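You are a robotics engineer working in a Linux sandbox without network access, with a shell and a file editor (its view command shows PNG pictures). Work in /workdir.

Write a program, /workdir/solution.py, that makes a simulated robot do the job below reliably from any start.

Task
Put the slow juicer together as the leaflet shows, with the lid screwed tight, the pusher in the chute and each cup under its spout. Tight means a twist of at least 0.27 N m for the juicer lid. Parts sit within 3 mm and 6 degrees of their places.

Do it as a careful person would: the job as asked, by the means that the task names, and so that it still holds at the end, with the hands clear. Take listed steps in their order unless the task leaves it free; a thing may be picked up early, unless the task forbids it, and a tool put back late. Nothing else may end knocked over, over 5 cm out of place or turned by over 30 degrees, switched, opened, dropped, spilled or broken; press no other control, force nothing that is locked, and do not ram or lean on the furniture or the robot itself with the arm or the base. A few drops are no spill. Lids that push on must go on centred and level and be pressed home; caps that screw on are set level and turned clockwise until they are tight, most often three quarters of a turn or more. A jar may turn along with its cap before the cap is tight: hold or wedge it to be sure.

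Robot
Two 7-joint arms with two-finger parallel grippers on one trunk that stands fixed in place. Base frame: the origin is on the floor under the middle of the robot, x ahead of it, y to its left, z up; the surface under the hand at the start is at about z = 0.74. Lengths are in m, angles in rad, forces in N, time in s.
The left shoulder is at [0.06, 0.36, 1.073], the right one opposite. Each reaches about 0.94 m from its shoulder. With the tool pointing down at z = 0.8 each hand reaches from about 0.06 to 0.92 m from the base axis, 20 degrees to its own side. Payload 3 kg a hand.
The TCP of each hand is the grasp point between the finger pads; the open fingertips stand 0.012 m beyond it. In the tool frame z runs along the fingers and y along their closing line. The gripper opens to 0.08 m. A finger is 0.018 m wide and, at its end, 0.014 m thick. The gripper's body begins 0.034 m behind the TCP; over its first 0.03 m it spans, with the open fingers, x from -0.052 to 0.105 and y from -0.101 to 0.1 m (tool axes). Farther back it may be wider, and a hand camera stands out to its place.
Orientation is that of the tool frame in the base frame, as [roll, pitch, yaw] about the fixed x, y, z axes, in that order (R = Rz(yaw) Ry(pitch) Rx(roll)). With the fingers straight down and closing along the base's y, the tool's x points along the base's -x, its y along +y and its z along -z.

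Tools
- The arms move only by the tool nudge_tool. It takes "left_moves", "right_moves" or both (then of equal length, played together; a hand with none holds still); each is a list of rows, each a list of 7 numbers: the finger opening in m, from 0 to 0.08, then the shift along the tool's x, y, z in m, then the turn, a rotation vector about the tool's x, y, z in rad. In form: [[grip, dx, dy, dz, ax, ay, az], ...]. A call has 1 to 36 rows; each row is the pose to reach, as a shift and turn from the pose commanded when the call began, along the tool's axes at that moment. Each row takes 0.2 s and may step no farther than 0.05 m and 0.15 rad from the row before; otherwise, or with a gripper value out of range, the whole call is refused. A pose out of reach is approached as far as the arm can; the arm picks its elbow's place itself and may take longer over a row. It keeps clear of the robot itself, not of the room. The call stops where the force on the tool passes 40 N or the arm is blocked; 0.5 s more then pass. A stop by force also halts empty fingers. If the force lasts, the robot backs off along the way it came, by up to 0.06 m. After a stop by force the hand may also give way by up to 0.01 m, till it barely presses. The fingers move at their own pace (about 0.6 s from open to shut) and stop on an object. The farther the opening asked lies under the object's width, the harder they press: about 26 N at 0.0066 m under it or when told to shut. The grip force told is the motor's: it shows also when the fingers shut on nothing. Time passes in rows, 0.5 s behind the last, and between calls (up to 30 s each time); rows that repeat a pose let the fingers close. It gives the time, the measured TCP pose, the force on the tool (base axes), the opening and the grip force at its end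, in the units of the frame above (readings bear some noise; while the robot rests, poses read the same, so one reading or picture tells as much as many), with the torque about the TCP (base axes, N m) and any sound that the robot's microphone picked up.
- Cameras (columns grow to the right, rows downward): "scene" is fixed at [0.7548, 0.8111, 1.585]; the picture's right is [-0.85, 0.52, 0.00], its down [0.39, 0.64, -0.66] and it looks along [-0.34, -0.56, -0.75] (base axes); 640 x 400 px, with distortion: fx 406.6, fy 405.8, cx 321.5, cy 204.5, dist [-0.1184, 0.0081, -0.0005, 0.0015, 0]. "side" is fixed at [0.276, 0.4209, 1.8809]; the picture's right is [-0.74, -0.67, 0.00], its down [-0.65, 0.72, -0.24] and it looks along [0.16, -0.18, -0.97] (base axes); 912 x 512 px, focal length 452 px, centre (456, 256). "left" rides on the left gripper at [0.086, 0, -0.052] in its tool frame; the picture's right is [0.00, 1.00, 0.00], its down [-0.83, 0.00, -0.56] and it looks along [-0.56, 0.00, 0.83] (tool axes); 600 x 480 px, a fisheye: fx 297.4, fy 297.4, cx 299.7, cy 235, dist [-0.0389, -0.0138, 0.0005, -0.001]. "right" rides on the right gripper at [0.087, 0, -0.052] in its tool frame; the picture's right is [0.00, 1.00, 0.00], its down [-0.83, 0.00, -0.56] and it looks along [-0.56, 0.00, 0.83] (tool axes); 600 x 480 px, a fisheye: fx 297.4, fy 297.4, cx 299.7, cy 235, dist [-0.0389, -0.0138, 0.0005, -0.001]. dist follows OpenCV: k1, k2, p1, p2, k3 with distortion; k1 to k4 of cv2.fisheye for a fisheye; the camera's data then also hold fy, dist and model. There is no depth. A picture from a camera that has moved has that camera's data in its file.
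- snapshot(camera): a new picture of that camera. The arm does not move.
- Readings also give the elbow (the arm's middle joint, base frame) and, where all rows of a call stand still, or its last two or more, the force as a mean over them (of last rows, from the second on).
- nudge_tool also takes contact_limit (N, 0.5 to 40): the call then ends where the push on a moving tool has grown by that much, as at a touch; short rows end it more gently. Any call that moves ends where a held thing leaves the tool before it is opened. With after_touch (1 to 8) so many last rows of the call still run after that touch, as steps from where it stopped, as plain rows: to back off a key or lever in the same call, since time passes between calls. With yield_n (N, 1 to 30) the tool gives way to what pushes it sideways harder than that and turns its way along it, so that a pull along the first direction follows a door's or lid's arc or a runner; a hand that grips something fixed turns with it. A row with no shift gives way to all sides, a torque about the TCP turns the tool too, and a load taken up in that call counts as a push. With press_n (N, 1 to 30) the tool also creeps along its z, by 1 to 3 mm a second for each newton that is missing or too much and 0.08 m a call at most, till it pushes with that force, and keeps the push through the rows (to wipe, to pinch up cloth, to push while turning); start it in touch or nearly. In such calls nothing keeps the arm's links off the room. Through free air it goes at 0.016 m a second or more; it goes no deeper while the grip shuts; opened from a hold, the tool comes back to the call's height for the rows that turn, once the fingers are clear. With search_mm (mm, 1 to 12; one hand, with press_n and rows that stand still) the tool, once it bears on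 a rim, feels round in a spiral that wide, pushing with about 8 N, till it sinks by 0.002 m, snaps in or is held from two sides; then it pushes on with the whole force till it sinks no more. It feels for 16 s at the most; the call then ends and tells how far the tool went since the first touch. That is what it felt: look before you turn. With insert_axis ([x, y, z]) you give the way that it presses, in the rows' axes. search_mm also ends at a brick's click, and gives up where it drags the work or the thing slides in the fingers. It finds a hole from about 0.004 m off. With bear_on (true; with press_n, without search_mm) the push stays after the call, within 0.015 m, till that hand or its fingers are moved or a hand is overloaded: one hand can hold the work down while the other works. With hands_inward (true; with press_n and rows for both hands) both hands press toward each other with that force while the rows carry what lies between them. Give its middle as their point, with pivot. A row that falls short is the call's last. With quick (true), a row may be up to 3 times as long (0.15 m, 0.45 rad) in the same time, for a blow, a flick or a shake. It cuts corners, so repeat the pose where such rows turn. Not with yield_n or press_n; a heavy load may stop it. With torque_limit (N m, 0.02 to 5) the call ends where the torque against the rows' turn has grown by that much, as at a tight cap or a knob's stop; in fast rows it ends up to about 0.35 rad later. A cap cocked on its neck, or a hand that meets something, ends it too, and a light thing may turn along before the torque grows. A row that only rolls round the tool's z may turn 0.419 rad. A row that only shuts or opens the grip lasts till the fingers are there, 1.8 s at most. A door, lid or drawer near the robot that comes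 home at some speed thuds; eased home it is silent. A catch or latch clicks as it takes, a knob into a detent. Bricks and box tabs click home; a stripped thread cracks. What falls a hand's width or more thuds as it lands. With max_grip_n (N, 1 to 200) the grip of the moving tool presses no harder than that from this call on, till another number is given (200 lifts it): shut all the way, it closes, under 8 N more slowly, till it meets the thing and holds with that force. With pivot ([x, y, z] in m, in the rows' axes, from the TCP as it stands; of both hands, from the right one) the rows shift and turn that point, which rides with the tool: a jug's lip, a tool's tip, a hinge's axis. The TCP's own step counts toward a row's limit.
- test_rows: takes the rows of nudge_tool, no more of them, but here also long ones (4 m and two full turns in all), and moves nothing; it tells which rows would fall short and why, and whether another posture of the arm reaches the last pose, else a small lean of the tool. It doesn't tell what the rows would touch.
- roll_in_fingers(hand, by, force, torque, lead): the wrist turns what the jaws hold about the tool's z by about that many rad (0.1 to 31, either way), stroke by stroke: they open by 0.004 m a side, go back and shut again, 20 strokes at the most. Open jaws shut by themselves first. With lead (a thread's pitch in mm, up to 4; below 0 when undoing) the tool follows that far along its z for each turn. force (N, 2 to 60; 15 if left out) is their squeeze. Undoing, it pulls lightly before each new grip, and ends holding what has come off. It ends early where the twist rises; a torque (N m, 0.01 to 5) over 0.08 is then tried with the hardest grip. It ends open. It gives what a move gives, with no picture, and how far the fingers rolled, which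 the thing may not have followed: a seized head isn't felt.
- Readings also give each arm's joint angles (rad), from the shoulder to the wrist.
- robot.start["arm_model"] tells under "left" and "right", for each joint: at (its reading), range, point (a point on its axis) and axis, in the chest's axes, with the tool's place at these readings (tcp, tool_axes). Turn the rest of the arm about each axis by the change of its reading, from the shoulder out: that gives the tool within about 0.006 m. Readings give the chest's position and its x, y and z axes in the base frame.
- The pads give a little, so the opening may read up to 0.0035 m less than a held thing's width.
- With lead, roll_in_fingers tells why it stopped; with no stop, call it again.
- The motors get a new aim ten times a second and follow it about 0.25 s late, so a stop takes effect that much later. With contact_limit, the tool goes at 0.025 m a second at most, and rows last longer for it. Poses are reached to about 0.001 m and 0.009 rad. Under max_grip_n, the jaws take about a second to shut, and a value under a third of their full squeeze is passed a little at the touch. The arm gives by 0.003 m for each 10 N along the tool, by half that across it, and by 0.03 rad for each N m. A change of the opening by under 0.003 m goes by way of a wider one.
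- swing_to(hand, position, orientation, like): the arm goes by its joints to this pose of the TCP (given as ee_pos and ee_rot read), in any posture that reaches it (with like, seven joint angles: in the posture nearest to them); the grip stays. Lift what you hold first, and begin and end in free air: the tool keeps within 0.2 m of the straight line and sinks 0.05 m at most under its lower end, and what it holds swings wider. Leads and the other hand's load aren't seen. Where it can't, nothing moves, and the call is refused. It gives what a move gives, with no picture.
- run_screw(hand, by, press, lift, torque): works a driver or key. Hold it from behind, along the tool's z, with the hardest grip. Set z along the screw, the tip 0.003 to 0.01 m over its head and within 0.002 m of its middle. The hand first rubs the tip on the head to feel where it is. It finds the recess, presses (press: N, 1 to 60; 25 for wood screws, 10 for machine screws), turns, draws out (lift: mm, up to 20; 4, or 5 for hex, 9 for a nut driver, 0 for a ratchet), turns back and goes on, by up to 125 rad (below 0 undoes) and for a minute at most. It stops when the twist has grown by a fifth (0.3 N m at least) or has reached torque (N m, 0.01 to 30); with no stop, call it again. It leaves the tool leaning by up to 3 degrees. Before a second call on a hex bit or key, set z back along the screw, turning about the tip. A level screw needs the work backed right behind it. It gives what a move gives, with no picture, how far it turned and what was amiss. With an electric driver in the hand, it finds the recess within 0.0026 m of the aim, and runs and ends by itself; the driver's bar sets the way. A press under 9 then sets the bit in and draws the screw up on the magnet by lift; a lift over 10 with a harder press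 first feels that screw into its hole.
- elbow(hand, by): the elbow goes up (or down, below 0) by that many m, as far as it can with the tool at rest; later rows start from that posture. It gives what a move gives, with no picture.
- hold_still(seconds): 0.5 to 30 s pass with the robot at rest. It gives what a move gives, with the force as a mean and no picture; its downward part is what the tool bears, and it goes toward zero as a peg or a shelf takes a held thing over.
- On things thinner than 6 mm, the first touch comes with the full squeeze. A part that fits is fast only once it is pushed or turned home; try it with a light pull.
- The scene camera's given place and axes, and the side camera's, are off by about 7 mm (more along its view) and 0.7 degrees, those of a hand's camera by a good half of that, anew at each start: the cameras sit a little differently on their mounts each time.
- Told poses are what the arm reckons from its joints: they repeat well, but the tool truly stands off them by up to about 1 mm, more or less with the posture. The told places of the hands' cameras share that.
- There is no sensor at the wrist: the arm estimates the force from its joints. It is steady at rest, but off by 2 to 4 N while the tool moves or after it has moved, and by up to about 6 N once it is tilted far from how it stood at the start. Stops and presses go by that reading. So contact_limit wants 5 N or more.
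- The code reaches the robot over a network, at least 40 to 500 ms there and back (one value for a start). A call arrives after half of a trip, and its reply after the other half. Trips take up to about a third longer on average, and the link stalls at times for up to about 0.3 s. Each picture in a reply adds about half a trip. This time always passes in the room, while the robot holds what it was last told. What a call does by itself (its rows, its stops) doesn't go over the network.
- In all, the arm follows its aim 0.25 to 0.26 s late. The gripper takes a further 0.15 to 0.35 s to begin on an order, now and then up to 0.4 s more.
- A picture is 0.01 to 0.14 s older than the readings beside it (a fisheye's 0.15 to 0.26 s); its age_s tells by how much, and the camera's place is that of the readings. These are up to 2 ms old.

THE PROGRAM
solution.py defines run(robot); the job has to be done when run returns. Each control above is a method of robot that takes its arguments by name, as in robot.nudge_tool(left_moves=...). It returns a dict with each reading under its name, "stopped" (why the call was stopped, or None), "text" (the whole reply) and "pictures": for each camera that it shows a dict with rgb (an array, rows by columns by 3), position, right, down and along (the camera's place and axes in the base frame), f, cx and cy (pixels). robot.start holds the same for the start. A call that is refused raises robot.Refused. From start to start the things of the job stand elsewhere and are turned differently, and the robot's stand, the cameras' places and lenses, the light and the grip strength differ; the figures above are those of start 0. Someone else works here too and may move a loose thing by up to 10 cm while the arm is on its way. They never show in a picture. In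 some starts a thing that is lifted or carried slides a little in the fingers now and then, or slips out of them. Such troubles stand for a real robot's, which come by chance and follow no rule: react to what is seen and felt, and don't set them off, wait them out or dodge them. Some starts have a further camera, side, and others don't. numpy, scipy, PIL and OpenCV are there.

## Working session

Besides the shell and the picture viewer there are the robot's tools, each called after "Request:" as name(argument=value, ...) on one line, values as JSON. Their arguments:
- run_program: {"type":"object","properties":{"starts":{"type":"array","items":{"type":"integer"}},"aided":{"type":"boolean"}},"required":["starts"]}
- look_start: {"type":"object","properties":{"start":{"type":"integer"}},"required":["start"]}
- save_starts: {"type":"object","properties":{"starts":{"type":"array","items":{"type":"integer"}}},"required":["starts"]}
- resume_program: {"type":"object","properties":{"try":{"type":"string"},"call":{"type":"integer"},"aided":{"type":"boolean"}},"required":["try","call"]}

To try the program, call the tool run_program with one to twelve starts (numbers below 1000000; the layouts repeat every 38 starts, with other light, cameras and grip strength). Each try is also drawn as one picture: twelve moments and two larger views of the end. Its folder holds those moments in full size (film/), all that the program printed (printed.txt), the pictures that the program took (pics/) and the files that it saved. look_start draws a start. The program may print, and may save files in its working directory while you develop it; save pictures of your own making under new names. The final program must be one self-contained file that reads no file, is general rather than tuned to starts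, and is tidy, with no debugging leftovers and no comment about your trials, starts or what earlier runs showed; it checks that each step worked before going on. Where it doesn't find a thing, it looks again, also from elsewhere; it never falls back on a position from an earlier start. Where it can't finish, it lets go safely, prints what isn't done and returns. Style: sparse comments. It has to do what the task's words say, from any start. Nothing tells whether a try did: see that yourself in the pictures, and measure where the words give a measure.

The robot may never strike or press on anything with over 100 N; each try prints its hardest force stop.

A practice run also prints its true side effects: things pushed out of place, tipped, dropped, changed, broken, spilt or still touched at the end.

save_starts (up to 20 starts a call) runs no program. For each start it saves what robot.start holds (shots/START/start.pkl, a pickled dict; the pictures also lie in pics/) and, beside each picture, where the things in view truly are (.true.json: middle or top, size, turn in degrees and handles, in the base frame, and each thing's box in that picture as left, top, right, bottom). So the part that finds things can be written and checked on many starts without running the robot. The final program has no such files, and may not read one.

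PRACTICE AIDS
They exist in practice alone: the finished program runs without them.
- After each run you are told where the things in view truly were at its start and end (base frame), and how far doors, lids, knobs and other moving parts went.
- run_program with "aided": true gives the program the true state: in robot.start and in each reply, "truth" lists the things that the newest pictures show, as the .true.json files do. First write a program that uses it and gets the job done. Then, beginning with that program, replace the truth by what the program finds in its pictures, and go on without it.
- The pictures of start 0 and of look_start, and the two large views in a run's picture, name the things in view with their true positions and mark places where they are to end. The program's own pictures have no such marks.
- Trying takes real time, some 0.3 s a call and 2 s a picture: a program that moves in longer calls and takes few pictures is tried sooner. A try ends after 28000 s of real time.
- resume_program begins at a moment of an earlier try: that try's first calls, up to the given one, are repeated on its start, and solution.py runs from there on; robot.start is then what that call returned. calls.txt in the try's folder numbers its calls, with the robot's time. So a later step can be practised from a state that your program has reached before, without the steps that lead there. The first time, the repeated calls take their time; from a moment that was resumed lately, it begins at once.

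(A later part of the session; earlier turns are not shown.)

```bash
cd /workdir && cat src/e_arm.py src/f_plan.py
```

```text
# ---------------------------------------------------------------- arms

class Trouble(Exception):
    """A step did not go as planned."""


def box_skin(box, pitch=16):
    lines = [np.linspace(a, b, int((b - a) / pitch) + 2) for a, b in np.reshape(box, (3, 2))]
    points = np.stack(np.meshgrid(*lines), -1).reshape(-1, 3)
    return points[((points == box[::2]) | (points == box[1::2])).any(1)] * MM


SHARES = np.linspace(0, 1, 21)
HAND = np.vstack([box_skin(box) for box in ((-19, 19, -104, 104, -50, -34), (-30, 30, -104, 104, -100, -50),
                                            (-52, -30, -16, 16, -80, -46), (30, 110, -15, 15, -80, -50))])


def finger_points(opening):
    return np.vstack([box_corners(box) for box in finger_boxes(opening)])


def gap_between(A, B):
    return np.linalg.norm(A[:3, 3] - B[:3, 3]), np.linalg.norm(turn_of(A[:3, :3].T @ B[:3, :3]))


def paced(poses, step=0.04):
    """Rows along a chain of poses, with a soft start and end."""
    lengths = [max(np.linalg.norm((B - A)[:3, 3] / step), gap_between(A, B)[1] / 0.125) for A, B in zip(poses, poses[1:])]
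    marks = np.r_[0, np.cumsum(lengths)]
    if marks[-1] < 0.005:
        return []
    k = np.arange(1, int(np.ceil(marks[-1] + 1.6)) + 1)
    gone = np.cumsum(np.minimum(1, np.minimum(k, k[::-1]) / 2.5))
    places = np.interp(gone / gone[-1] * marks[-1], marks, np.arange(len(poses)))
    return [between(poses[i], poses[i + 1], t - i) for t, i in zip(places, np.minimum(places.astype(int), len(poses) - 2))]


class Arm:
    def __init__(self, robot, side):
        self.robot, self.side, self.sign = robot, side, 1 if side == 'left' else -1
        start, model = robot.start, robot.start['arm_model'][side]
        self.chest = frame(start['chest position'], np.array(start['chest axes']).T)
        self.zero, self.limits, self.points, self.axes = (np.array(model[k]) for k in ('at', 'range', 'point', 'axis'))
        self.tip = frame(model['tcp'], np.array(model['tool_axes']).T)
        self.shoulder = apply(self.chest, self.points[0])
        self.mount, self.grip, self.parked, self.solved = np.eye(4), 0.08, False, {}
        self.load = self.held = None
        self.squint, self.barred = 0.0, []
        self.read(start)
        self.camera = inverse(self.pose) @ told_pose(start['pictures'][side])

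    def read(self, reply):
        value = lambda name: np.array(reply[f'{self.side}_{name}'])
        self.pose = frame(value('ee_pos'), Rotation.from_euler('xyz', value('ee_rot')).as_matrix())
        self.width, self.torque, self.joints = float(value('gripper_width')), value('ft_torque'), value('joint angles')
        return reply

    def chain(self, joints):
        T, points, axes = self.chest, [], []
        for point, axis, angle in zip(self.points, self.axes, joints - self.zero):
            points.append(apply(T, point))
            axes.append(T[:3, :3] @ axis)
            R = turn(unit(axis) * angle)
            T = T @ frame(point - R @ point, R)
        return T @ self.tip, np.array(points), np.array(axes)

    def posture(self, pose):
        """Joint angles for the pose with the elbow up, whatever their limits; None where it is out of reach."""
        key = np.round(pose[:3], 4).tobytes()
        if key not in self.solved:
            wrist = along(pose, -0.2)[:3, 3] - self.shoulder
            heading = np.arctan2(wrist[1], wrist[0])
            joints = np.array([-self.sign * heading, 0.3, 0, 2.0, 0, 0.8, self.sign * (yaw_of(pose @ frame(R=DOWN)) - heading)])
            self.solved[key], straight = None, np.array([0, 0, 1, 0, 0.6, 0, 0]) * 1e-5
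            for _ in range(16):
                T, points, axes = self.chain(joints)
                error = np.r_[pose[:3, 3] - T[:3, 3], turn_of(pose[:3, :3] @ T[:3, :3].T)]
                J = np.vstack([np.cross(axes, T[:3, 3] - points).T, axes.T])
                step = np.linalg.solve(J.T @ J + np.diag(straight + 3e-6), J.T @ error - straight * joints)
                if np.abs(error).max() < 5e-4 and np.abs(step).max() < 0.03:
                    joints[6] = self.limits[6].mean() + wrap(joints[6] - self.limits[6].mean())
                    self.solved[key] = joints
                    break
                joints = joints + step / max(1, np.abs(step).max() / 0.5)
        return self.solved[key]

    def reaches(self, pose):
        if pose[2, 2] > 0.15 or any(distance < 0.12 and angle < 0.35 for distance, angle in (gap_between(pose, bar) for bar in self.barred)):
            return False
        joints = self.posture(pose)
        return joints is not None and joints[3] > 0.75 and np.abs(joints[4]) < 1.7 and (
            np.minimum(joints - self.limits[:, 0], self.limits[:, 1] - joints) > [0.2, 0.2, 0.2, 0.155, 0.2, 0.2, 0.18]).all()

    def clockwise_room(self, joints):
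        return joints[6] - self.limits[6, 0] if self.sign > 0 else self.limits[6, 1] - joints[6]

    def bulk(self, pose):
        """Centres and radii of balls round the hand's body, the wrist and the forearm."""
        points = self.chain(self.posture(pose))[1]
        links = [along(pose, -0.14)[:3, 3], along(pose, -0.23)[:3, 3], *np.linspace(points[4], points[3], 5)]
        return np.vstack([apply(pose, HAND), links]), np.r_[np.full(len(HAND), 0.004), np.full(len(links), 0.068)]

    def tips(self):
        """Points of the fingers and of what they hold, in the tool frame."""
        if self.load is None:
            return finger_points(self.grip)
        points = self.load.shape.creases[::4, :3]
        return np.vstack([finger_points(self.width), apply(self.held, np.vstack([points, points[::2] * [0.45, 0.45, 1], points[::2] * [1, 1, 0.5]]))])

    def over(self, pose, height):
        """The pose lifted till nothing hangs below the height, and shifted where the elbow would stretch or fold too far."""
        lowest = apply(pose, np.vstack([HAND, self.tips()]))[:, 2].min()
        lifted = raised(pose, max(0.0, TABLE + height - lowest))
        inward = unit((self.shoulder - lifted[:3, 3]) * [1, 1, 0])
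        for distance in sorted(np.arange(-0.08, 0.15, 0.01), key=abs):
            joints = self.posture(frame(lifted[:3, 3] + inward * distance, pose[:3, :3]))
            if joints is not None and 0.72 < joints[3] < 2.93:
                return frame(lifted[:3, 3] + inward * distance, pose[:3, :3])
        return None

    def sweep(self, A, B):
        """Poses at even height from A to B along which the joints turn steadily."""
        first, last = self.posture(A), self.posture(B)
        poses = [self.chain(first + t * (last - first))[0] for t in SHARES]
        return [A] + [raised(pose, A[2, 3] + t * (B[2, 3] - A[2, 3]) - pose[2, 3]) for t, pose in zip(SHARES, poses)][1:-1] + [B]

    def straighten(self, pose):
        """The elbow wanders sideways from move to move; this brings it back up while the hand stays at the pose."""
        joints = self.posture(pose)
        if joints is None or np.abs(self.joints - joints).max() < 0.28:
            return
        distance, angle = gap_between(self.chain((self.joints + joints) / 2)[0], pose)
        if distance + 0.1 * angle < 0.02:
            with suppress(self.robot.Refused):
                return self.read(self.robot.swing_to(hand=self.side, position=pose[:3, 3].tolist(), like=joints.tolist(),
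                                                     orientation=Rotation.from_matrix(pose[:3, :3]).as_euler('xyz').tolist()))
        with suppress(self.robot.Refused):
            self.read(self.robot.elbow(hand=self.side, by=0.1))

    def send(self, poses, **feel):
        """One call with as many of the poses as fit in it; gives their number and why the call stopped."""
        rows = []
        for pose in poses[:36]:
            step = inverse(self.pose) @ pose
            rows.append([self.grip, *step[:3, 3].tolist(), *turn_of(step[:3, :3]).tolist()])
            if np.linalg.norm(rows[-1][4:]) > 2.9:
                break
        try:
            return len(rows), self.read(self.robot.nudge_tool(**{self.side + '_moves': rows}, **feel))['stopped']
        except self.robot.Refused as refusal:
            raise Trouble(f'a move was refused: {refusal}')

    def play(self, poses, **feel):
        """Runs through the poses, one a row. A call that feels returns why it stopped; for others a stop is trouble."""
        self.parked, trail = False, [self.pose] + poses
        while poses:
            count, stopped = self.send(poses, **feel)
            if self.load is not None and self.width < 0.0012:
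                raise Trouble(f'the {self.load.name} slipped out of the fingers')
            if stopped and feel:
                return stopped
            distance, angle = gap_between(self.pose, poses[count - 1])
            if stopped or not feel and (distance > 0.008 or angle > 0.07):
                self.barred += [self.pose, poses[-1]]
                last = np.argmin([np.dot(gap_between(self.pose, pose), [3, 1]) for pose in trail])
                self.send(paced([self.pose] + trail[:max(last, 1)][::-1][:4]) + [trail[max(last - 4, 0)]])
                raise Trouble(f'the {self.side} arm was held up: {stopped or "out of reach"}')
            poses = poses[count:]
        return None

    def move(self, goal, step=0.04, **feel):
        return self.play(paced([self.pose, goal], step), **feel)

    def run_along(self, way):
        """A load goes gently. An empty hand is drawn in leg by leg, since the elbow swings outward meanwhile."""
        joints, step = self.posture(way[-1]), 0.04 if self.load is None else np.array([0.025, 0.025, 0.04])
        drawn_in = self.load is None and joints is not None and joints[1] < 0.1 and abs(joints[0] - self.joints[0]) > 0.4
        for leg in (way[:2], way[1:11], way[10:]) if drawn_in else (way,):
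            self.play(paced([self.pose, leg[0]]) + paced(leg, step))
            self.straighten(leg[-1])

    def fingers(self, opening):
        self.grip = float(min(opening, 0.08))
        self.play([self.pose] * 2)

    def look(self, screens):
        picture = self.robot.snapshot(camera=self.side)['pictures'][self.side]
        self.pose = told_pose(picture) @ inverse(self.camera)
        return View(picture, self.pose, self.width, self.mount, screens)


# ---------------------------------------------------------------- planning

Thing = namedtuple('Thing', 'shape pose')
Pick = namedtuple('Pick', 'cost arm grip opening width')
Plan = namedtuple('Plan', 'cost pick goal seats')
AREA = (0.33, 0.66)
WALL = 0.675
HEADROOM = 1.38
BERTH = 0.022
SIGHT = np.array([-0.562, 0, 0.827])
CAMERA = np.array([0.0865, 0, -0.052])
QUARTERS = np.arange(20) * np.pi / 10


def cheapest_route(cells, places, rates, first, last):
    """Steps between neighbouring cells, each at its length times their rates."""
    lengths = np.linalg.norm(places[:, None, :2] - places[:, :2], axis=2) + 0.002
    costs = (np.abs(cells[:, None] - cells).max(2) == 1) * lengths * (rates[:, None] + rates)
    onward, route = dijkstra(costs, indices=last, return_predecessors=True)[1], [first]
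    while route[-1] != last:
        route.append(onward[route[-1]])
    return np.array(route)


def rounded(cells):
    for _ in range(2):
        cells = np.vstack([cells[0], (cells[:-2] + 2 * cells[1:-1] + cells[2:]) / 4, cells[-1]])
    return cells


def stepped(way, start, goal):
    """The way with its heights evened out: it rises steeply, in good time, and does not dip between things."""
    heights = np.array([pose[2, 3] for pose in way])
    heights[[0, -1]] = np.maximum(heights[[0, -1]], [start[2, 3], goal[2, 3]])
    heights = maximum_filter1d(grey_closing(heights, 5, mode='nearest'), 3)
    return [raised(pose, height - pose[2, 3]) for pose, height in zip(way, heights)]


class Bench:
    """What stands where, and which grips and ways that leaves."""

    def __init__(self, arms):
        self.arms, self.base, self.parts = arms, make_base(), make_parts()
        self.boards, self.leaflets, self.seated, self.keep_free, self.tried = [], [], [], [], []

    def known(self, but=None):
        return [part for part in [self.base] + self.parts if part.pose is not None and part is not but]

    def other(self, arm):
        return self.arms[arm.sign > 0]

    def rest_pose(self, arm):
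        y = 0.38 * arm.sign if self.base.pose is None else self.base.pose[1, 3] + 0.48 * arm.sign
        return frame([0.33, y, 1.28], DOWN)

    def gaps(self, points, radii, things):
        return [(thing.shape.distance(apply(inverse(thing.pose), points)) - radii).min() for thing in things
                if np.linalg.norm(points - thing.pose[:3, 3], axis=1).min() < 0.35]

    def room_gaps(self, points, radii):
        gaps = [(points[:, 2] - radii).min() - TABLE]
        if self.base.pose is not None:
            x, y, _ = (points - self.base.pose[:3, 3]).T
            gaps += [WALL - (np.abs(y) + radii).max(), (np.maximum(0.2 - x, HEADROOM - points[:, 2]) - radii).min()]
        return gaps + self.gaps(points, radii, self.boards + self.leaflets)

    def robot_gaps(self, resting, points, radii):
        """Gaps to the trunk and to the resting arm's upper link and hand."""
        rest = self.rest_pose(resting)
        joints = resting.chain(resting.posture(rest))[1]
        balls = [(along(rest, -0.12)[:3, 3], 0.15)] + [(centre, 0.115) for centre in np.linspace(joints[1], joints[3], 3)]
        gaps = [np.linalg.norm(points - centre, axis=1) - size for centre, size in balls] + [np.hypot(*points[:, :2].T) - 0.1]
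        return [(np.array(gaps) - radii).min()]

    def risk(self, arm, pose, tips, part=None, nested=False):
        """Grows as the hand nears other things; infinite where it touches one or the arm does not reach."""
        if not arm.reaches(pose):
            return np.inf
        (body, radii), tips = arm.bulk(pose), apply(pose, tips)
        others = self.known(part)
        gaps = self.room_gaps(body, radii) + self.gaps(body, radii, others) + self.room_gaps(tips, 0.0)
        gaps += self.robot_gaps(self.other(arm), body, radii)
        gaps += self.gaps(tips, 0.002, [other for other in others if not (nested and other in self.seated)])
        return np.inf if min(gaps) < 0 else np.exp(-np.array(gaps) / 0.01).sum()

    def off_walls(self, pose, points):
        y = apply(pose, points)[:, 1] - (0.0 if self.base.pose is None else self.base.pose[1, 3])
        return shifted(pose, [0, max(0, 0.015 - WALL - y.min()) - max(0, y.max() - WALL + 0.015), 0])

    def high_way(self, arm, goal):
        """A way across the table that passes over everything."""
        ways, points = [], np.vstack([HAND, arm.tips()])
        for height in np.arange(0.14, 0.34, 0.02):
            start, end = arm.over(arm.pose, height), arm.over(goal, height)
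            if start is not None and end is not None:
                way = [self.off_walls(pose, points) for pose in arm.sweep(start, end)]
                gaps = [gap for pose in way for gap in self.gaps(apply(pose, points), 0.0, self.known(arm.load) + self.leaflets)]
                ways.append((min(gaps + [0.1]), way))
                if ways[-1][0] > BERTH:
                    break
        if not ways:
            raise Trouble('no way was found for the hand')
        return max(ways, key=lambda way: way[0])[1]

    def lowest_clear(self, arm, pose, points, berth):
        """The pose at the least height from which upward these points of the hand and its load are clear."""
        points = apply(pose, points)
        lifts = TABLE + BOARD + 0.018 - points[:, 2].min() + np.arange(0, 0.32, 0.012)
        blocked = np.zeros(len(lifts), bool)
        for thing in self.known(arm.load) + self.leaflets:
            reach = 0.33 if thing in self.leaflets else thing.shape.radius + 0.04 + berth
            near = points[np.linalg.norm((points - thing.pose[:3, 3])[:, :2], axis=1) < reach]
            if len(near):
                blocked |= (thing.shape.distance(apply(inverse(thing.pose), near + UP * lifts[:, None, None])) < berth).any(1)
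        return raised(pose, lifts[0] + 0.012 * max(np.flatnonzero(blocked) + 1, default=0))

    def low_way(self, arm, goal):
        """A way that keeps the load near the table and off its edge, round things rather than over them; else None."""
        if arm.posture(arm.pose) is None or arm.posture(goal) is None or len(self.known()) <= len(self.parts):
            return None
        direct, points = arm.sweep(arm.pose, goal), np.vstack([HAND, arm.tips()])
        aside = 0.025 * unit(np.cross(UP, goal[:3, 3] - arm.pose[:3, 3]))

        def clear_pose(cell, berth):
            k = min(int(cell[0]), len(direct) - 2)
            return self.lowest_clear(arm, shifted(between(*direct[k:k + 2], cell[0] - k), aside * cell[1]), points, berth)

        cells = np.array(list(product(range(len(direct)), range(-8, 9))))
        places = np.array([apply(clear_pose(cell, BERTH + 0.008) @ arm.held, arm.load.shape.middle) for cell in cells])
        x, _, z = (places - self.base.pose[:3, 3]).T
        rates = (z - z.min() + 0.05) * (1 + 10 * np.maximum(x, 0) + 25 * np.maximum(-0.13 - x, 0))
        for _ in range(8):
            route = cheapest_route(cells, places, rates, 8, len(cells) - 9)
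            way = stepped([clear_pose(cell, BERTH) for cell in rounded(cells[route])], arm.pose, goal)
            bad = [self.risk(arm, pose, np.zeros((1, 3)), arm.load) == np.inf for pose in way]
            if not any(bad[1:-1]):
                return way
            rates[route[bad]] *= 20
        return None

    def viewpoint(self, arm, point, distance, yaw, pitch, unlike):
        """A tool pose for a picture of the point: as near to the wanted one as there is room for, and unlike these views."""
        def sameness(R):
            return sum(max(0, 0.55 - np.linalg.norm(R @ SIGHT - view.pose[:3, 2])) for view in unlike)

        tips = finger_points(0.08)
        offers = [(abs(turned) + 2 * abs(tipped) + 8 * back, pointing(yaw + turned, pitch + tipped), distance + back)
                  for turned in (0, 0.4, -0.4, 0.8, -0.8, 1.4, -1.4) for tipped in (0, 0.25, -0.25, 0.5, -0.5, -0.75)
                  for back in (0, 0.04, 0.08, 0.14)]
        for _, R, away in sorted(offers, key=lambda offer: offer[0] + 5 * sameness(offer[1])):
            pose = frame(point - R @ (SIGHT * away + CAMERA), R)
            if apply(pose, tips)[:, 2].min() > TABLE + 0.135 and self.risk(arm, pose, tips) < 0.15:
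                return pose
        return None

    def visit_cost(self, arm, pose, opening, part, nested=False):
        """The cost of bringing the hand down to the pose and taking it away again."""
        cost, tips = 0.0, finger_points(opening)
        for stop in (pose, along(pose, -0.05), raised(pose, 0.04)):
            cost += self.risk(arm, stop, tips, part, nested)
            if cost == np.inf:
                return cost
        joints = arm.posture(pose)
        return cost + 0.03 * (joints[6] - arm.limits[6].mean()) ** 2 + 2 * max(0, 1.1 - joints[3]) + 0.3 * abs(joints[4])

    def grips(self, part, pose):
        """Cost, tool pose in the part's frame, opening and width of the grips that come from above, cheapest first."""
        lies, offers = tilt_of(pose) > 1.1, []
        for lean in np.arange(-26, 27) * 0.12 if lies else np.arange(-6, 7) * 0.18:
            for extra, grip, opening, width in part.grips(lean, QUARTERS + skyward(pose) * (tilt_of(pose) > 0.3), lies):
                _, slant, down = pose[2, :3] @ grip[:3, :3]
                if down < -0.4 and abs(slant) < 0.75:
                    offers.append((extra + (abs(abs(lean) - 0.85) + 3 * abs(slant) if lies else 6 * abs(lean)), grip, opening, width))
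        return sorted(offers, key=lambda offer: offer[0])

    def picks(self, part, pose):
        found, bound = [], np.inf
        for cost, grip, opening, width in self.grips(part, pose):
            if cost > bound:
                break
            for arm in self.arms:
                beyond, tool = arm.sign * (self.base.pose[1, 3] - pose[1, 3]), pose @ grip
                if beyond < 0.4 and part.shape.distance(apply(grip, HAND)).min() > 0.006:
                    total = cost + 2 * max(beyond, -0.1) + 15 * max(beyond - 0.2, 0)
                    total += self.visit_cost(arm, tool, opening, part, nested=pose[2, 3] > TABLE + 0.08)
                    for distance, angle in (gap_between(tool, old) for by, old in self.tried if by is arm):
                        total += 3 * (distance < 0.03 and angle < 0.6)
                    found.append(Pick(total, arm, grip, opening, width))
                    bound = min(bound, total + 2)
        return sorted((pick for pick in found if pick.cost < np.inf), key=lambda pick: pick.cost)

    def seat_of(self, part):
        return self.base.pose @ part.seat

    def near_seat(self, part, within=0.05):
        return np.linalg.norm(part.centre()[:2] - self.seat_of(part)[:2, 3]) < within

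    def seat_cost(self, part, pick, tool):
        if part.turns and tilt_of(tool) < np.pi - 0.13:
            return np.inf
        cost = self.visit_cost(pick.arm, raised(tool, part.drop), pick.width + 0.007, part, nested=True)
        cost += self.risk(pick.arm, shifted(tool, part.lead), np.zeros((1, 3)), part)
        cost += 3 * self.base.shape.hides(part.seat[None, :3, 3] + part.shape.middle, apply(inverse(self.base.pose) @ tool, CAMERA))[0]
        if part.name == 'lid' and cost < np.inf:
            cost += 0.5 * max(0, 5.3 - pick.arm.clockwise_room(pick.arm.posture(tool)))
        return cost

    def cheapest(self, part, picks, goals, seats):
        best, costs = Plan(np.inf, None, None, seats), {}
        for pick in picks:
            for goal in goals if pick.cost < best.cost else ():
                tool = goal @ pick.grip
                key = pick.arm.side, (np.round(tool, 3) + 0.0).tobytes()
                if key not in costs:
                    costs[key] = (self.seat_cost(part, pick, tool) if seats else
                                  self.visit_cost(pick.arm, tool, pick.opening, part))
                if pick.cost + costs[key] < best.cost:
                    best = Plan(pick.cost + costs[key], pick, goal, seats)
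        return best if best.pick else None

    def free_spots(self, part, room):
        """Level places to put a part down for a fresh grip, the roomiest and nearest first."""
        home = self.base.pose[:3, 3] - [0.1, 0, 0]
        spots = table_grid(home[:2] + [0.06, 0], (0.13, 0.42), 0.02).reshape(-1, 3)
        for board in self.boards:
            outside = (np.abs(apply(inverse(board.pose), spots))[:, :2] - [0.15, 0.13]).max(1)
            spots = (spots + UP * BOARD * (outside < 0)[:, None])[np.abs(outside) > room + 0.012]
        gaps = np.min([other.shape.distance(apply(inverse(other.pose), spots + UP * z))
                       for other in self.known(part) + self.leaflets for z in (0.003, 0.05)], 0) - room
        for place in self.keep_free:
            gaps = np.minimum(gaps, np.linalg.norm(spots - place, axis=1) - 0.25)
        costs = np.linalg.norm(spots - home, axis=1) + 0.5 * np.linalg.norm(spots - part.centre(), axis=1) - 5 * np.minimum(gaps, 0.09)
        chosen = []
        for k in np.argsort(costs):
            if gaps[k] > 0.025 and all(np.linalg.norm(spots[k] - other) > 0.07 for other in chosen):
                chosen.append(spots[k])
        return chosen[:8]

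    def stopovers(self, part, pose):
        """Sets of poses on the table: upright, slanting, and for a fallen part also lying."""
        def slanted(spot, tilt, headings, upper_sides):
            goals = []
            for heading, side in product(headings, upper_sides):
                there = frame(spot) @ spin(heading) @ frame(R=turn([0, tilt, 0])) @ spin(np.pi - side) @ frame(-part.shape.middle)
                there = raised(there, spot[2] - apply(there, points)[:, 2].min())
                if min(self.gaps(apply(there, points), 0.0, self.known(part) + self.leaflets), default=1) > 0.012:
                    goals.append(there)
            return goals

        points, spots = part.shape.creases[:, :3], self.free_spots(part, part.shape.radius)
        inverted = tilt_of(pose) > 2.4
        for tilt, spot in product((0,) + part.slants, spots):
            yield slanted(spot, tilt, QUARTERS, (0, np.pi) if inverted and part.handles else [skyward(pose)])
        for spot in self.free_spots(part, max(part.shape.radius, part.shape.height / 2)) if tilt_of(pose) > 1.1 else ():
            for heading in np.pi + np.array([0, 0.8, -0.8, 1.6, -1.6]):
                yield slanted(spot, 1.45 if inverted else tilt_of(pose), [heading], QUARTERS if inverted else [skyward(pose)])

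    def plan(self, part, pose, picks=None, stops=2, seats=True):
        """The next move for a part: onto its seat, or else to a place from which the seat can be reached."""
        picks = self.picks(part, pose) if picks is None else picks
        if not picks:
            return None
        if seats and tilt_of(pose) < 1.1:
            yaws = np.arange(part.order) * 2 * np.pi / part.order if part.order else QUARTERS
            plan = self.cheapest(part, picks, [self.seat_of(part) @ spin(yaw) for yaw in yaws], True)
            if plan:
                return plan
        for goals in filter(None, self.stopovers(part, pose)) if stops else ():
            lies = tilt_of(goals[0]) > 1.1
            plan = self.cheapest(part, picks[:30], goals, False) if stops > lies else None
            if plan and (0.1 < tilt_of(plan.goal) < 1.1 or self.plan(part, plan.goal, stops=int(lies))):
                return plan
        return None
```

```bash
cd /workdir && cat src/g_job.py
```

```text
# ---------------------------------------------------------------- the job

SEARCH_ORDER = ('sieve', 'cage', 'lid', 'pulp cup', 'bowl', 'juice cup', 'auger', 'seal', 'pusher')
DITHER = np.array([[0, 0, 0], [0, 0, 0], [1, 0, 0], [-1, 0, 0], [0, 1, 0], [0, -1, 0]]) * 0.0012


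class Job(Bench):
    def __init__(self, robot):
        super().__init__([Arm(robot, 'left'), Arm(robot, 'right')])
        self.named = {part.name: part for part in [self.base] + self.parts}
        self.tight, self.fall_place = False, None

    # ------------------------------------------------------------ moving about

    def travel(self, arm, goal):
        """Up, across and down to the goal."""
        other = self.other(arm)
        if not other.parked and other.load is None:
            self.park(other)
        self.cross(arm, goal)

    def cross(self, arm, goal):
        arm.run_along(arm.load and self.low_way(arm, goal) or self.high_way(arm, goal))
        arm.move(goal)

    def park(self, arm):
        self.cross(arm, self.rest_pose(arm))
        arm.parked = True

    def look(self, arm):
        return arm.look([self.base] + self.seated)

    def look_at(self, arms, point, distance, yaw, pitch=0.0, unlike=()):
        for arm in arms:
            pose = self.viewpoint(arm, point, distance, yaw, pitch, unlike)
            if pose is not None:
                arm.grip = 0.08
                self.travel(arm, pose)
                return self.look(arm)
        raise Trouble('there is no room to look')

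    # ------------------------------------------------------------ finding things

    def find_base(self):
        base, grid = self.base, table_grid((0.56, 0.0), (0.3, 0.45), 0.004)
        for arm, y in zip(self.arms * 2, (0.05, -0.05, 0.25, -0.25)):
            views = [self.look_at([arm], np.array([0.56, y, TABLE]), 0.45, -0.4 * arm.sign)]
            for place in likely_places(base, views, grid, []):
                poses = [fit(base.shape, frame(place + [x, 0, 0]) @ spin(yaw), views, (8, 7, 6, 5, 4, 3, 3, 2, 2, 1.5, 1),
                             (0.04, 0.04, 0.005, 0.01, 0.01, 0.3)) for yaw in (0, -0.4, 0.4) for x in (0, 0.02, -0.02)]
                pose = max(poses, key=lambda pose: support(base.shape, pose, views))
                if support(base.shape, pose, views) > 0.4:
                    base.pose = frame([*pose[:2, 3], TABLE]) @ spin(yaw_of(pose))
                    return
        raise Trouble('the base was not found')

    def overview(self, arm, ahead=0.0):
        centre = self.base.pose[:3, 3]
        return [self.look_at([arm], centre + [ahead - 0.03, arm.sign * y, 0], 0.36, 0.0, ahead - 0.25) for y in (0.44, 0.28, 0.12)]

    def get_bearings(self):
        """Finds the base, sets each hand camera right by it, and maps the table."""
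        self.find_base()
        base, views = self.base, []
        for arm in self.arms:
            wide, top = self.overview(arm), base.pose[:3, 3] + UP * 0.09
            for turned in (0.0, 0.3, -0.3):
                close = [self.look_at([arm], top, distance, arm.sign * (turned - yaw))
                         for yaw, distance in ((-0.5, 0.27), (0.3, 0.21), (1.0, 0.27), (1.7, 0.21))]
                pose, arm.mount = calibrate(base.shape, base.pose, wide[1:] + close)
                if support(base.shape, pose, close) > 0.5:
                    break
            else:
                raise Trouble(f'the {arm.side} camera could not be set right')
            base.pose = frame([*pose[:2, 3], TABLE]) @ spin(yaw_of(pose))
            wide[0].mount(arm.mount)
            views += wide + close
        centre, wide = base.pose[:3, 3], views[:3] + views[7:10]
        boards = [find_board(wide, centre + [0, y, 0]) for y in (0.3, -0.3)]
        self.boards = [Thing(BOARD_SHAPE, pose) for pose in boards if pose is not None]
        self.leaflets = [Thing(LEAFLET_SHAPE, pose) for pose in [find_leaflet(wide, centre + [0.2, 0, 0])] if pose is not None]
        self.find_missing(views)

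    def find_missing(self, views):
        grid = table_grid(self.base.pose[:2, 3] + [0.04, 0], AREA)
        for part in (self.named[name] for name in SEARCH_ORDER):
            if part.pose is None:
                part.pose = search(part, views, [Level(grid, self.known())])

    def refresh(self, part, views):
        """Follows a loose part that may have been moved or have fallen; True where it was found."""
        levels, seat = [Level(table_grid(part.centre()[:2], (0.16, 0.16)), self.known(part))], self.seat_of(part)
        if self.near_seat(part):
            perches = part.seat[2, 3] + np.linspace(0, max(0.0, part.rise - 0.01), 1 + int(np.ceil(part.rise / 0.04)))
            levels += [Level(table_grid(seat[:2, 3], (0.07, 0.07)) + UP * z, []) for z in np.unique(perches)]
            pose, other = fit(part.shape, with_yaw(part, seat, views), views), search(part, views, levels)
            if support(part.shape, pose, views) < (SURE if other is None else merit(part, other, views) - 0.05):
                pose = other
        else:
            pose = settled(part, with_yaw(part, fit(part.round, part.pose, views), views), views)
            if min(merit(part, pose, [view]) for view in views) < 0.33 or merit(part, pose, views) < SURE:
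                pose = search(part, views, levels)
        if pose is not None:
            part.pose = pose
        return pose is not None

    def inspect(self, part):
        """Close pictures of a loose part from two sides; its pose is brought up to date from them."""
        for ahead in (0.0, 0.12, -0.08, None):
            for _ in range(3 if part.pose is not None else 0):
                centre = part.centre()
                arms = sorted(self.arms, key=lambda arm: np.linalg.norm(arm.shoulder - centre))
                heading = np.arctan2(*(centre - arms[0].shoulder)[1::-1])
                views = [self.look_at(arms, centre, 0.21, heading - 0.6)]
                views.append(self.look_at(arms, centre, 0.21, heading + 0.6, unlike=views))
                if not self.refresh(part, views):
                    break
                if np.linalg.norm(part.centre() - centre) < 0.03:
                    if part.fell or tilt_of(part.pose) > 1.1:
                        part.pose = which_way_up(part, part.pose, views)
                    self.check_neighbours(part, views)
                    return views
            part.pose = None
            if ahead is not None:
                self.find_missing([view for arm in self.arms for view in self.overview(arm, ahead)])
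        raise Trouble(f'the {part.name} was not found')

    def check_neighbours(self, part, views):
        """Follows the loose parts nearby that are plainly no longer where they were."""
        for other in self.left_to_do():
            if other is not part and other.pose is not None and np.linalg.norm(other.centre() - part.centre()) < 0.26:
                seen, pose = [view for view in views if view.share_shown(other.shape, other.pose) > 0.7], other.pose
                if seen and merit(other, pose, seen) < 0.3 and self.refresh(other, views) and merit(other, other.pose, views) < 0.5:
                    other.pose = pose

    # ------------------------------------------------------------ taking and putting

    def make_room(self, part):
        """Sets aside a loose neighbour that stands in the way of every grip on the part."""
        loose = [other for other in self.known(part)[1:] if other not in self.seated]
        for other in sorted(loose, key=lambda other: np.linalg.norm(other.centre() - part.centre()))[:4]:
            pose, other.pose = other.pose, None
            helps = self.plan(part, part.pose) is not None
            other.pose = pose
            if helps:
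                self.keep_free = [part.centre()]
                self.inspect(other)
                return self.carry(self.take(other, seats=False))

    def take(self, part, seats=True):
        plan = self.plan(part, part.pose, seats=seats)
        if plan is None:
            if seats:
                self.make_room(part)
            raise Trouble(f'the {part.name} was hemmed in')
        _, arm, grip, opening, width = plan.pick
        arm.grip = float(opening)
        self.tried.append((arm, part.pose @ grip))
        self.travel(arm, along(part.pose @ grip, -0.05))
        view = self.look(arm)
        pose = fit(part.shape, part.pose, [view], freedom=(0.003, 0.003, 0.0002, 0.002, 0.002, 0.02))
        if support(part.shape, pose, [view]) < 0.28 or gap_between(pose, part.pose)[0] > 0.007:
            raise Trouble(f'the {part.name} has moved')
        part.pose, tool = pose, pose @ grip @ frame([0, -arm.squint, 0])
        arm.move(along(tool, -0.035))
        arm.move(tool, contact_limit=10)
        if gap_between(arm.pose, tool)[0] > 0.003:
            raise Trouble(f'the fingers met something on their way to the {part.name}')
        arm.fingers(0.0)
        if not 0.5 * width < arm.width < width + 0.008:
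            raise Trouble(f'the fingers missed the {part.name}')
        arm.load, arm.held, self.tried = part, inverse(grip), []
        return plan

    def gauge(self, arm, nested=False):
        """Measures how the load lies in the fingers. Among the other parts little of it may show."""
        part, view = arm.load, self.look(arm)
        nested = nested or view.share_shown(part.shape, arm.pose @ arm.held) < 0.5
        slides = [arm.pose @ frame([0, 0, z], turn([0, a, 0])) @ arm.held for z in (0.006, -0.003) for a in (0, 0.15, -0.15, 0.4, -0.4)]
        score, pose = follow(part.shape, arm.pose @ arm.held, slides, view, 0.18 if nested else 0.03,
                             (0.002, 0.001, 0.004, 0.02, 0.15, 0.08), arm.pose[:3, :3])
        if score > 0.3:
            arm.held = inverse(arm.pose) @ pose
        elif not nested:
            raise Trouble(f'the {part.name} does not show in the fingers')
        view.cover(part.shape, pose)
        return view

    def tool_for(self, arm, goal):
        """The tool pose that puts the load at the goal; a round load may keep its turn."""
        if arm.load.order == 1 or tilt_of(goal) > 1.1:
            return goal @ inverse(arm.held)
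        yaw = yaw_of(inverse(goal) @ arm.pose @ arm.held)
        return goal @ spin(yaw - (wrap(yaw, 2 * np.pi / arm.load.order) if arm.load.order else 0)) @ inverse(arm.held)

    def carry(self, plan):
        """Takes the load to its goal and lets go; True where that was its seat and it went in."""
        arm = plan.pick.arm
        part = arm.load
        arm.move(shifted(arm.pose, part.lead if part.is_cup and self.near_seat(part) else UP * 0.018), 0.015)
        for _ in range(3):
            self.travel(arm, shifted(plan.goal @ inverse(arm.held), part.lead if plan.seats else UP * 0.025))
            view = self.gauge(arm)
            pick = plan.pick._replace(grip=inverse(arm.held))
            slid = gap_between(pick.grip, plan.pick.grip)
            if slid[0] < 0.005 and slid[1] < 0.08:
                arm.squint = np.clip(apply(arm.held, plan.pick.grip[:3, 3])[1], -0.002, 0.002)
                if not plan.seats:
                    return self.put_down(arm, plan.goal, pick.opening)
                if self.insert(arm, view):
                    return self.release(arm)
                plan = self.plan(part, plan.goal, [pick._replace(grip=inverse(arm.held))], seats=False)
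            else:
                plan = self.plan(part, part.pose, [pick])
            if plan is None:
                break
        raise Trouble(f'the {part.name} lies badly in the fingers')

    def let_go(self, arm, opening):
        arm.load.pose, arm.load = arm.pose @ arm.held, None
        arm.fingers(opening)

    def put_down(self, arm, goal, opening):
        tool = self.tool_for(arm, goal)
        arm.move(raised(tool, 0.012))
        arm.move(raised(tool, -0.004), 0.002, contact_limit=6)
        self.let_go(arm, opening)
        arm.move(along(arm.pose, -0.05), 0.015)
        return False

    def insert(self, arm, view):
        part = arm.load
        for dither in DITHER:
            for _ in range(3):
                tool = self.tool_for(arm, self.target(part, view))
                hover = raised(tool, part.rise + 0.005)
                distance, angle = gap_between(hover @ arm.held, arm.pose @ arm.held)
                if distance < 0.0009 and angle < 0.02:
                    break
                arm.move(hover, 0.015)
                view = self.gauge(arm)
            tool = nudged(tool, np.r_[dither, 0, 0, 0])
            if dither.any():
                arm.move(nudged(hover, np.r_[dither, 0, 0, 0]))
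            if self.press_home(arm, tool):
                return True
            arm.move(raised(arm.pose, hover[2, 3] - arm.pose[2, 3] + 0.004), 0.015)
            view = self.gauge(arm)
        return False

    def target(self, part, view):
        """The seat, centred on the part that it mates with as this picture shows it."""
        mate, seat = self.named[part.mate], self.seat_of(part)
        mate.pose = fit(mate.shape, mate.pose, [view], (3, 2, 1.5, 1, 1), (0.001, 0.001, 1e-4, 1e-4, 1e-4, 0.002))
        if mate is self.base:
            return self.seat_of(part)
        return frame([*along(mate.pose, mate.shape.height)[:2, 3], seat[2, 3]], seat[:3, :3])

    def press_home(self, arm, tool):
        part = arm.load
        proud = lambda: arm.pose[2, 3] - tool[2, 3]
        arm.move(raised(tool, part.drop or -0.003), 0.004, contact_limit=8)
        if part.name == 'auger' and 0.003 < proud() < 0.02:
            self.find_key(arm, tool)
        if proud() > 2 * part.drop + 0.0025:
            return False
        self.gauge(arm, nested=True)
        pose = arm.pose @ arm.held
        if tilt_of(pose) > 0.2 or pose[2, 3] > self.seat_of(part)[2, 3] + 2 * part.drop + 0.006:
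            return False
        return part.name != 'lid' or self.screw(arm)

    def twist(self, arm, angle, step, **feel):
        """Turns the load about its own axis."""
        axis = frame((arm.pose @ arm.held)[:3, 3])
        count = int(np.ceil(abs(angle) / step))
        return arm.play([axis @ spin(angle * k / count) @ inverse(axis) @ arm.pose for k in range(1, count + 1)], **feel)

    def find_key(self, arm, tool):
        """Turns the auger under a light push till its socket drops over the shaft."""
        start, way = arm.pose[2, 3], -1 if arm.clockwise_room(arm.joints) > 2.8 else 1
        for _ in range(12):
            self.twist(arm, 0.12 * way, 0.04, press_n=6)
            if arm.pose[2, 3] < start - 0.002:
                arm.move(raised(arm.pose, tool[2, 3] - arm.pose[2, 3] - 0.003), 0.004, contact_limit=8)
                return

    def screw(self, arm):
        """Turns the lid clockwise till it is tight. A lid that binds before it has sunk is cocked, and is undone."""
        firm, start = 0, arm.joints[6]
        for _ in range(30):
            room = arm.clockwise_room(arm.joints) - 0.12
            if room < 0.12:
                self.grip_afresh(arm)
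                continue
            if firm:
                stopped = self.twist(arm, -0.06, 0.03, press_n=5)
            else:
                stopped = self.twist(arm, -min(room, 2.0), 0.06, press_n=5, torque_limit=0.45)
            firm = firm + 1 if arm.torque[2] > 0.3 or stopped else 0
            if arm.torque[2] > 0.65 or firm > 5:
                break
        if firm and (arm.pose @ arm.held)[2, 3] < self.seat_of(arm.load)[2, 3] - arm.load.sink / 2:
            self.tight = True
            return True
        self.twist(arm, max(0.2, arm.sign * (start - arm.joints[6])) + 0.15, 0.06, press_n=2)
        return False

    def grip_afresh(self, arm):
        part, arm.load = arm.load, None
        arm.fingers(0.08)
        self.twist(arm, 2.5, 0.13)
        arm.fingers(0.0)
        arm.load = part

    def release(self, arm):
        """Lets go, backs off and checks by a picture that the part stayed on its seat."""
        part = arm.load
        self.let_go(arm, arm.width + 0.007)
        arm.move(raised(arm.pose, 0.06), 0.015)
        seat = frame([*part.pose[:2, 3], self.seat_of(part)[2, 3] - part.sink]) @ spin(yaw_of(part.pose))
        perches = [nudged(seat, np.r_[0, 0, 0.008, tilt]) for tilt in 0.18 * np.array([[0, 0, 0], [1, 0, 0], [-1, 0, 0], [0, 1, 0], [0, -1, 0]])]
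        view = self.look(arm)
        score, part.pose = follow(part.shape, seat, perches, view, 0.18, (0.002, 0.002, 0.001, 0.02, 0.02, 0.03))
        plain = not part.is_cup or view.share_shown(part.shape, seat) > 0.8
        return plain and score > 0.28 and self.in_place(part, part.pose)

    def in_place(self, part, pose, play=0.003):
        off = inverse(raised(self.seat_of(part), -part.sink)) @ pose
        turned = wrap(yaw_of(off), 2 * np.pi / part.order) if part.order else 0.0
        room, lean = (0.003, 0.06) if part.is_cup else (0.006, 0.1)
        return np.hypot(*off[:2, 3]) < room and abs(off[2, 3]) < play and max(tilt_of(off), abs(turned)) < lean

    # ------------------------------------------------------------ the whole

    def recover(self):
        """Leaves the hands empty and clear of the work."""
        for arm in self.arms:
            part = arm.load
            if part is not None and arm.width < 0.0012:
                self.let_go(arm, 0.02)
                part.pose = raised(self.seat_of(part), part.rise) if self.near_seat(part, 0.08) else frame([*part.centre()[:2], TABLE])
                part.fell, self.fall_place = True, part.centre()
            elif part is not None and self.in_place(part, arm.pose @ arm.held, 0.007):
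                self.release(arm)
            elif part is not None:
                pick = Pick(0.0, arm, inverse(arm.held), min(0.08, arm.width + 0.025), arm.width)
                arm.move(raised(arm.pose, 0.02))
                plan = self.plan(part, part.pose, [pick], seats=False)
                goal = plan.goal if plan else part.pose
                self.travel(arm, raised(goal @ pick.grip, 0.03))
                self.put_down(arm, goal, pick.opening)
            elif not arm.parked and arm.pose[2, 3] < TABLE + 0.13:
                arm.fingers(max(arm.grip, arm.width + 0.01))
                arm.move(along(arm.pose, -0.04), 0.015)

    def attempt(self, part):
        self.recover()
        views = self.inspect(part)
        if part.fell:
            part.fell = False
            struck = [cup for cup in self.seated if cup.is_cup and min(
                np.linalg.norm((place - cup.centre())[:2]) for place in (part.centre(), self.fall_place)) < 0.16]
            if struck:
                self.seated = [other for other in self.seated if other not in struck]
                return False
        if self.near_seat(part, 0.01):
            self.target(part, views[-1])
            if self.in_place(part, part.pose) and (self.tight or not part.sink):
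                return True
        plan = self.take(part)
        if part.sink and self.in_place(part, part.pose, 0.007) and self.screw(plan.pick.arm):
            return self.release(plan.pick.arm)
        return self.carry(plan)

    def left_to_do(self):
        return [part for part in self.parts if part not in self.seated]

    def assemble(self):
        self.get_bearings()
        tries = Counter()
        while self.left_to_do():
            part = self.left_to_do()[0]
            tries[part] += 1
            if tries[part] > (14 if part.pose is not None else 2):
                raise Trouble(f'the {part.name} could not be put in its place')
            try:
                if self.attempt(part):
                    self.seated.append(part)
                    tries[part] = 0
            except Trouble as trouble:
                print(f'{part.name}: {trouble}')


def run(robot):
    job = Job(robot)
    try:
        job.assemble()
    except Trouble as trouble:
        print(f'Stopped: {trouble}. Not done:', ', '.join(part.name for part in job.left_to_do()))
    for step in (job.recover, *(lambda arm=arm: job.park(arm) for arm in job.arms)):
        try:
            step()
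        except Trouble as trouble:
            print(f'While clearing the hands: {trouble}')
```

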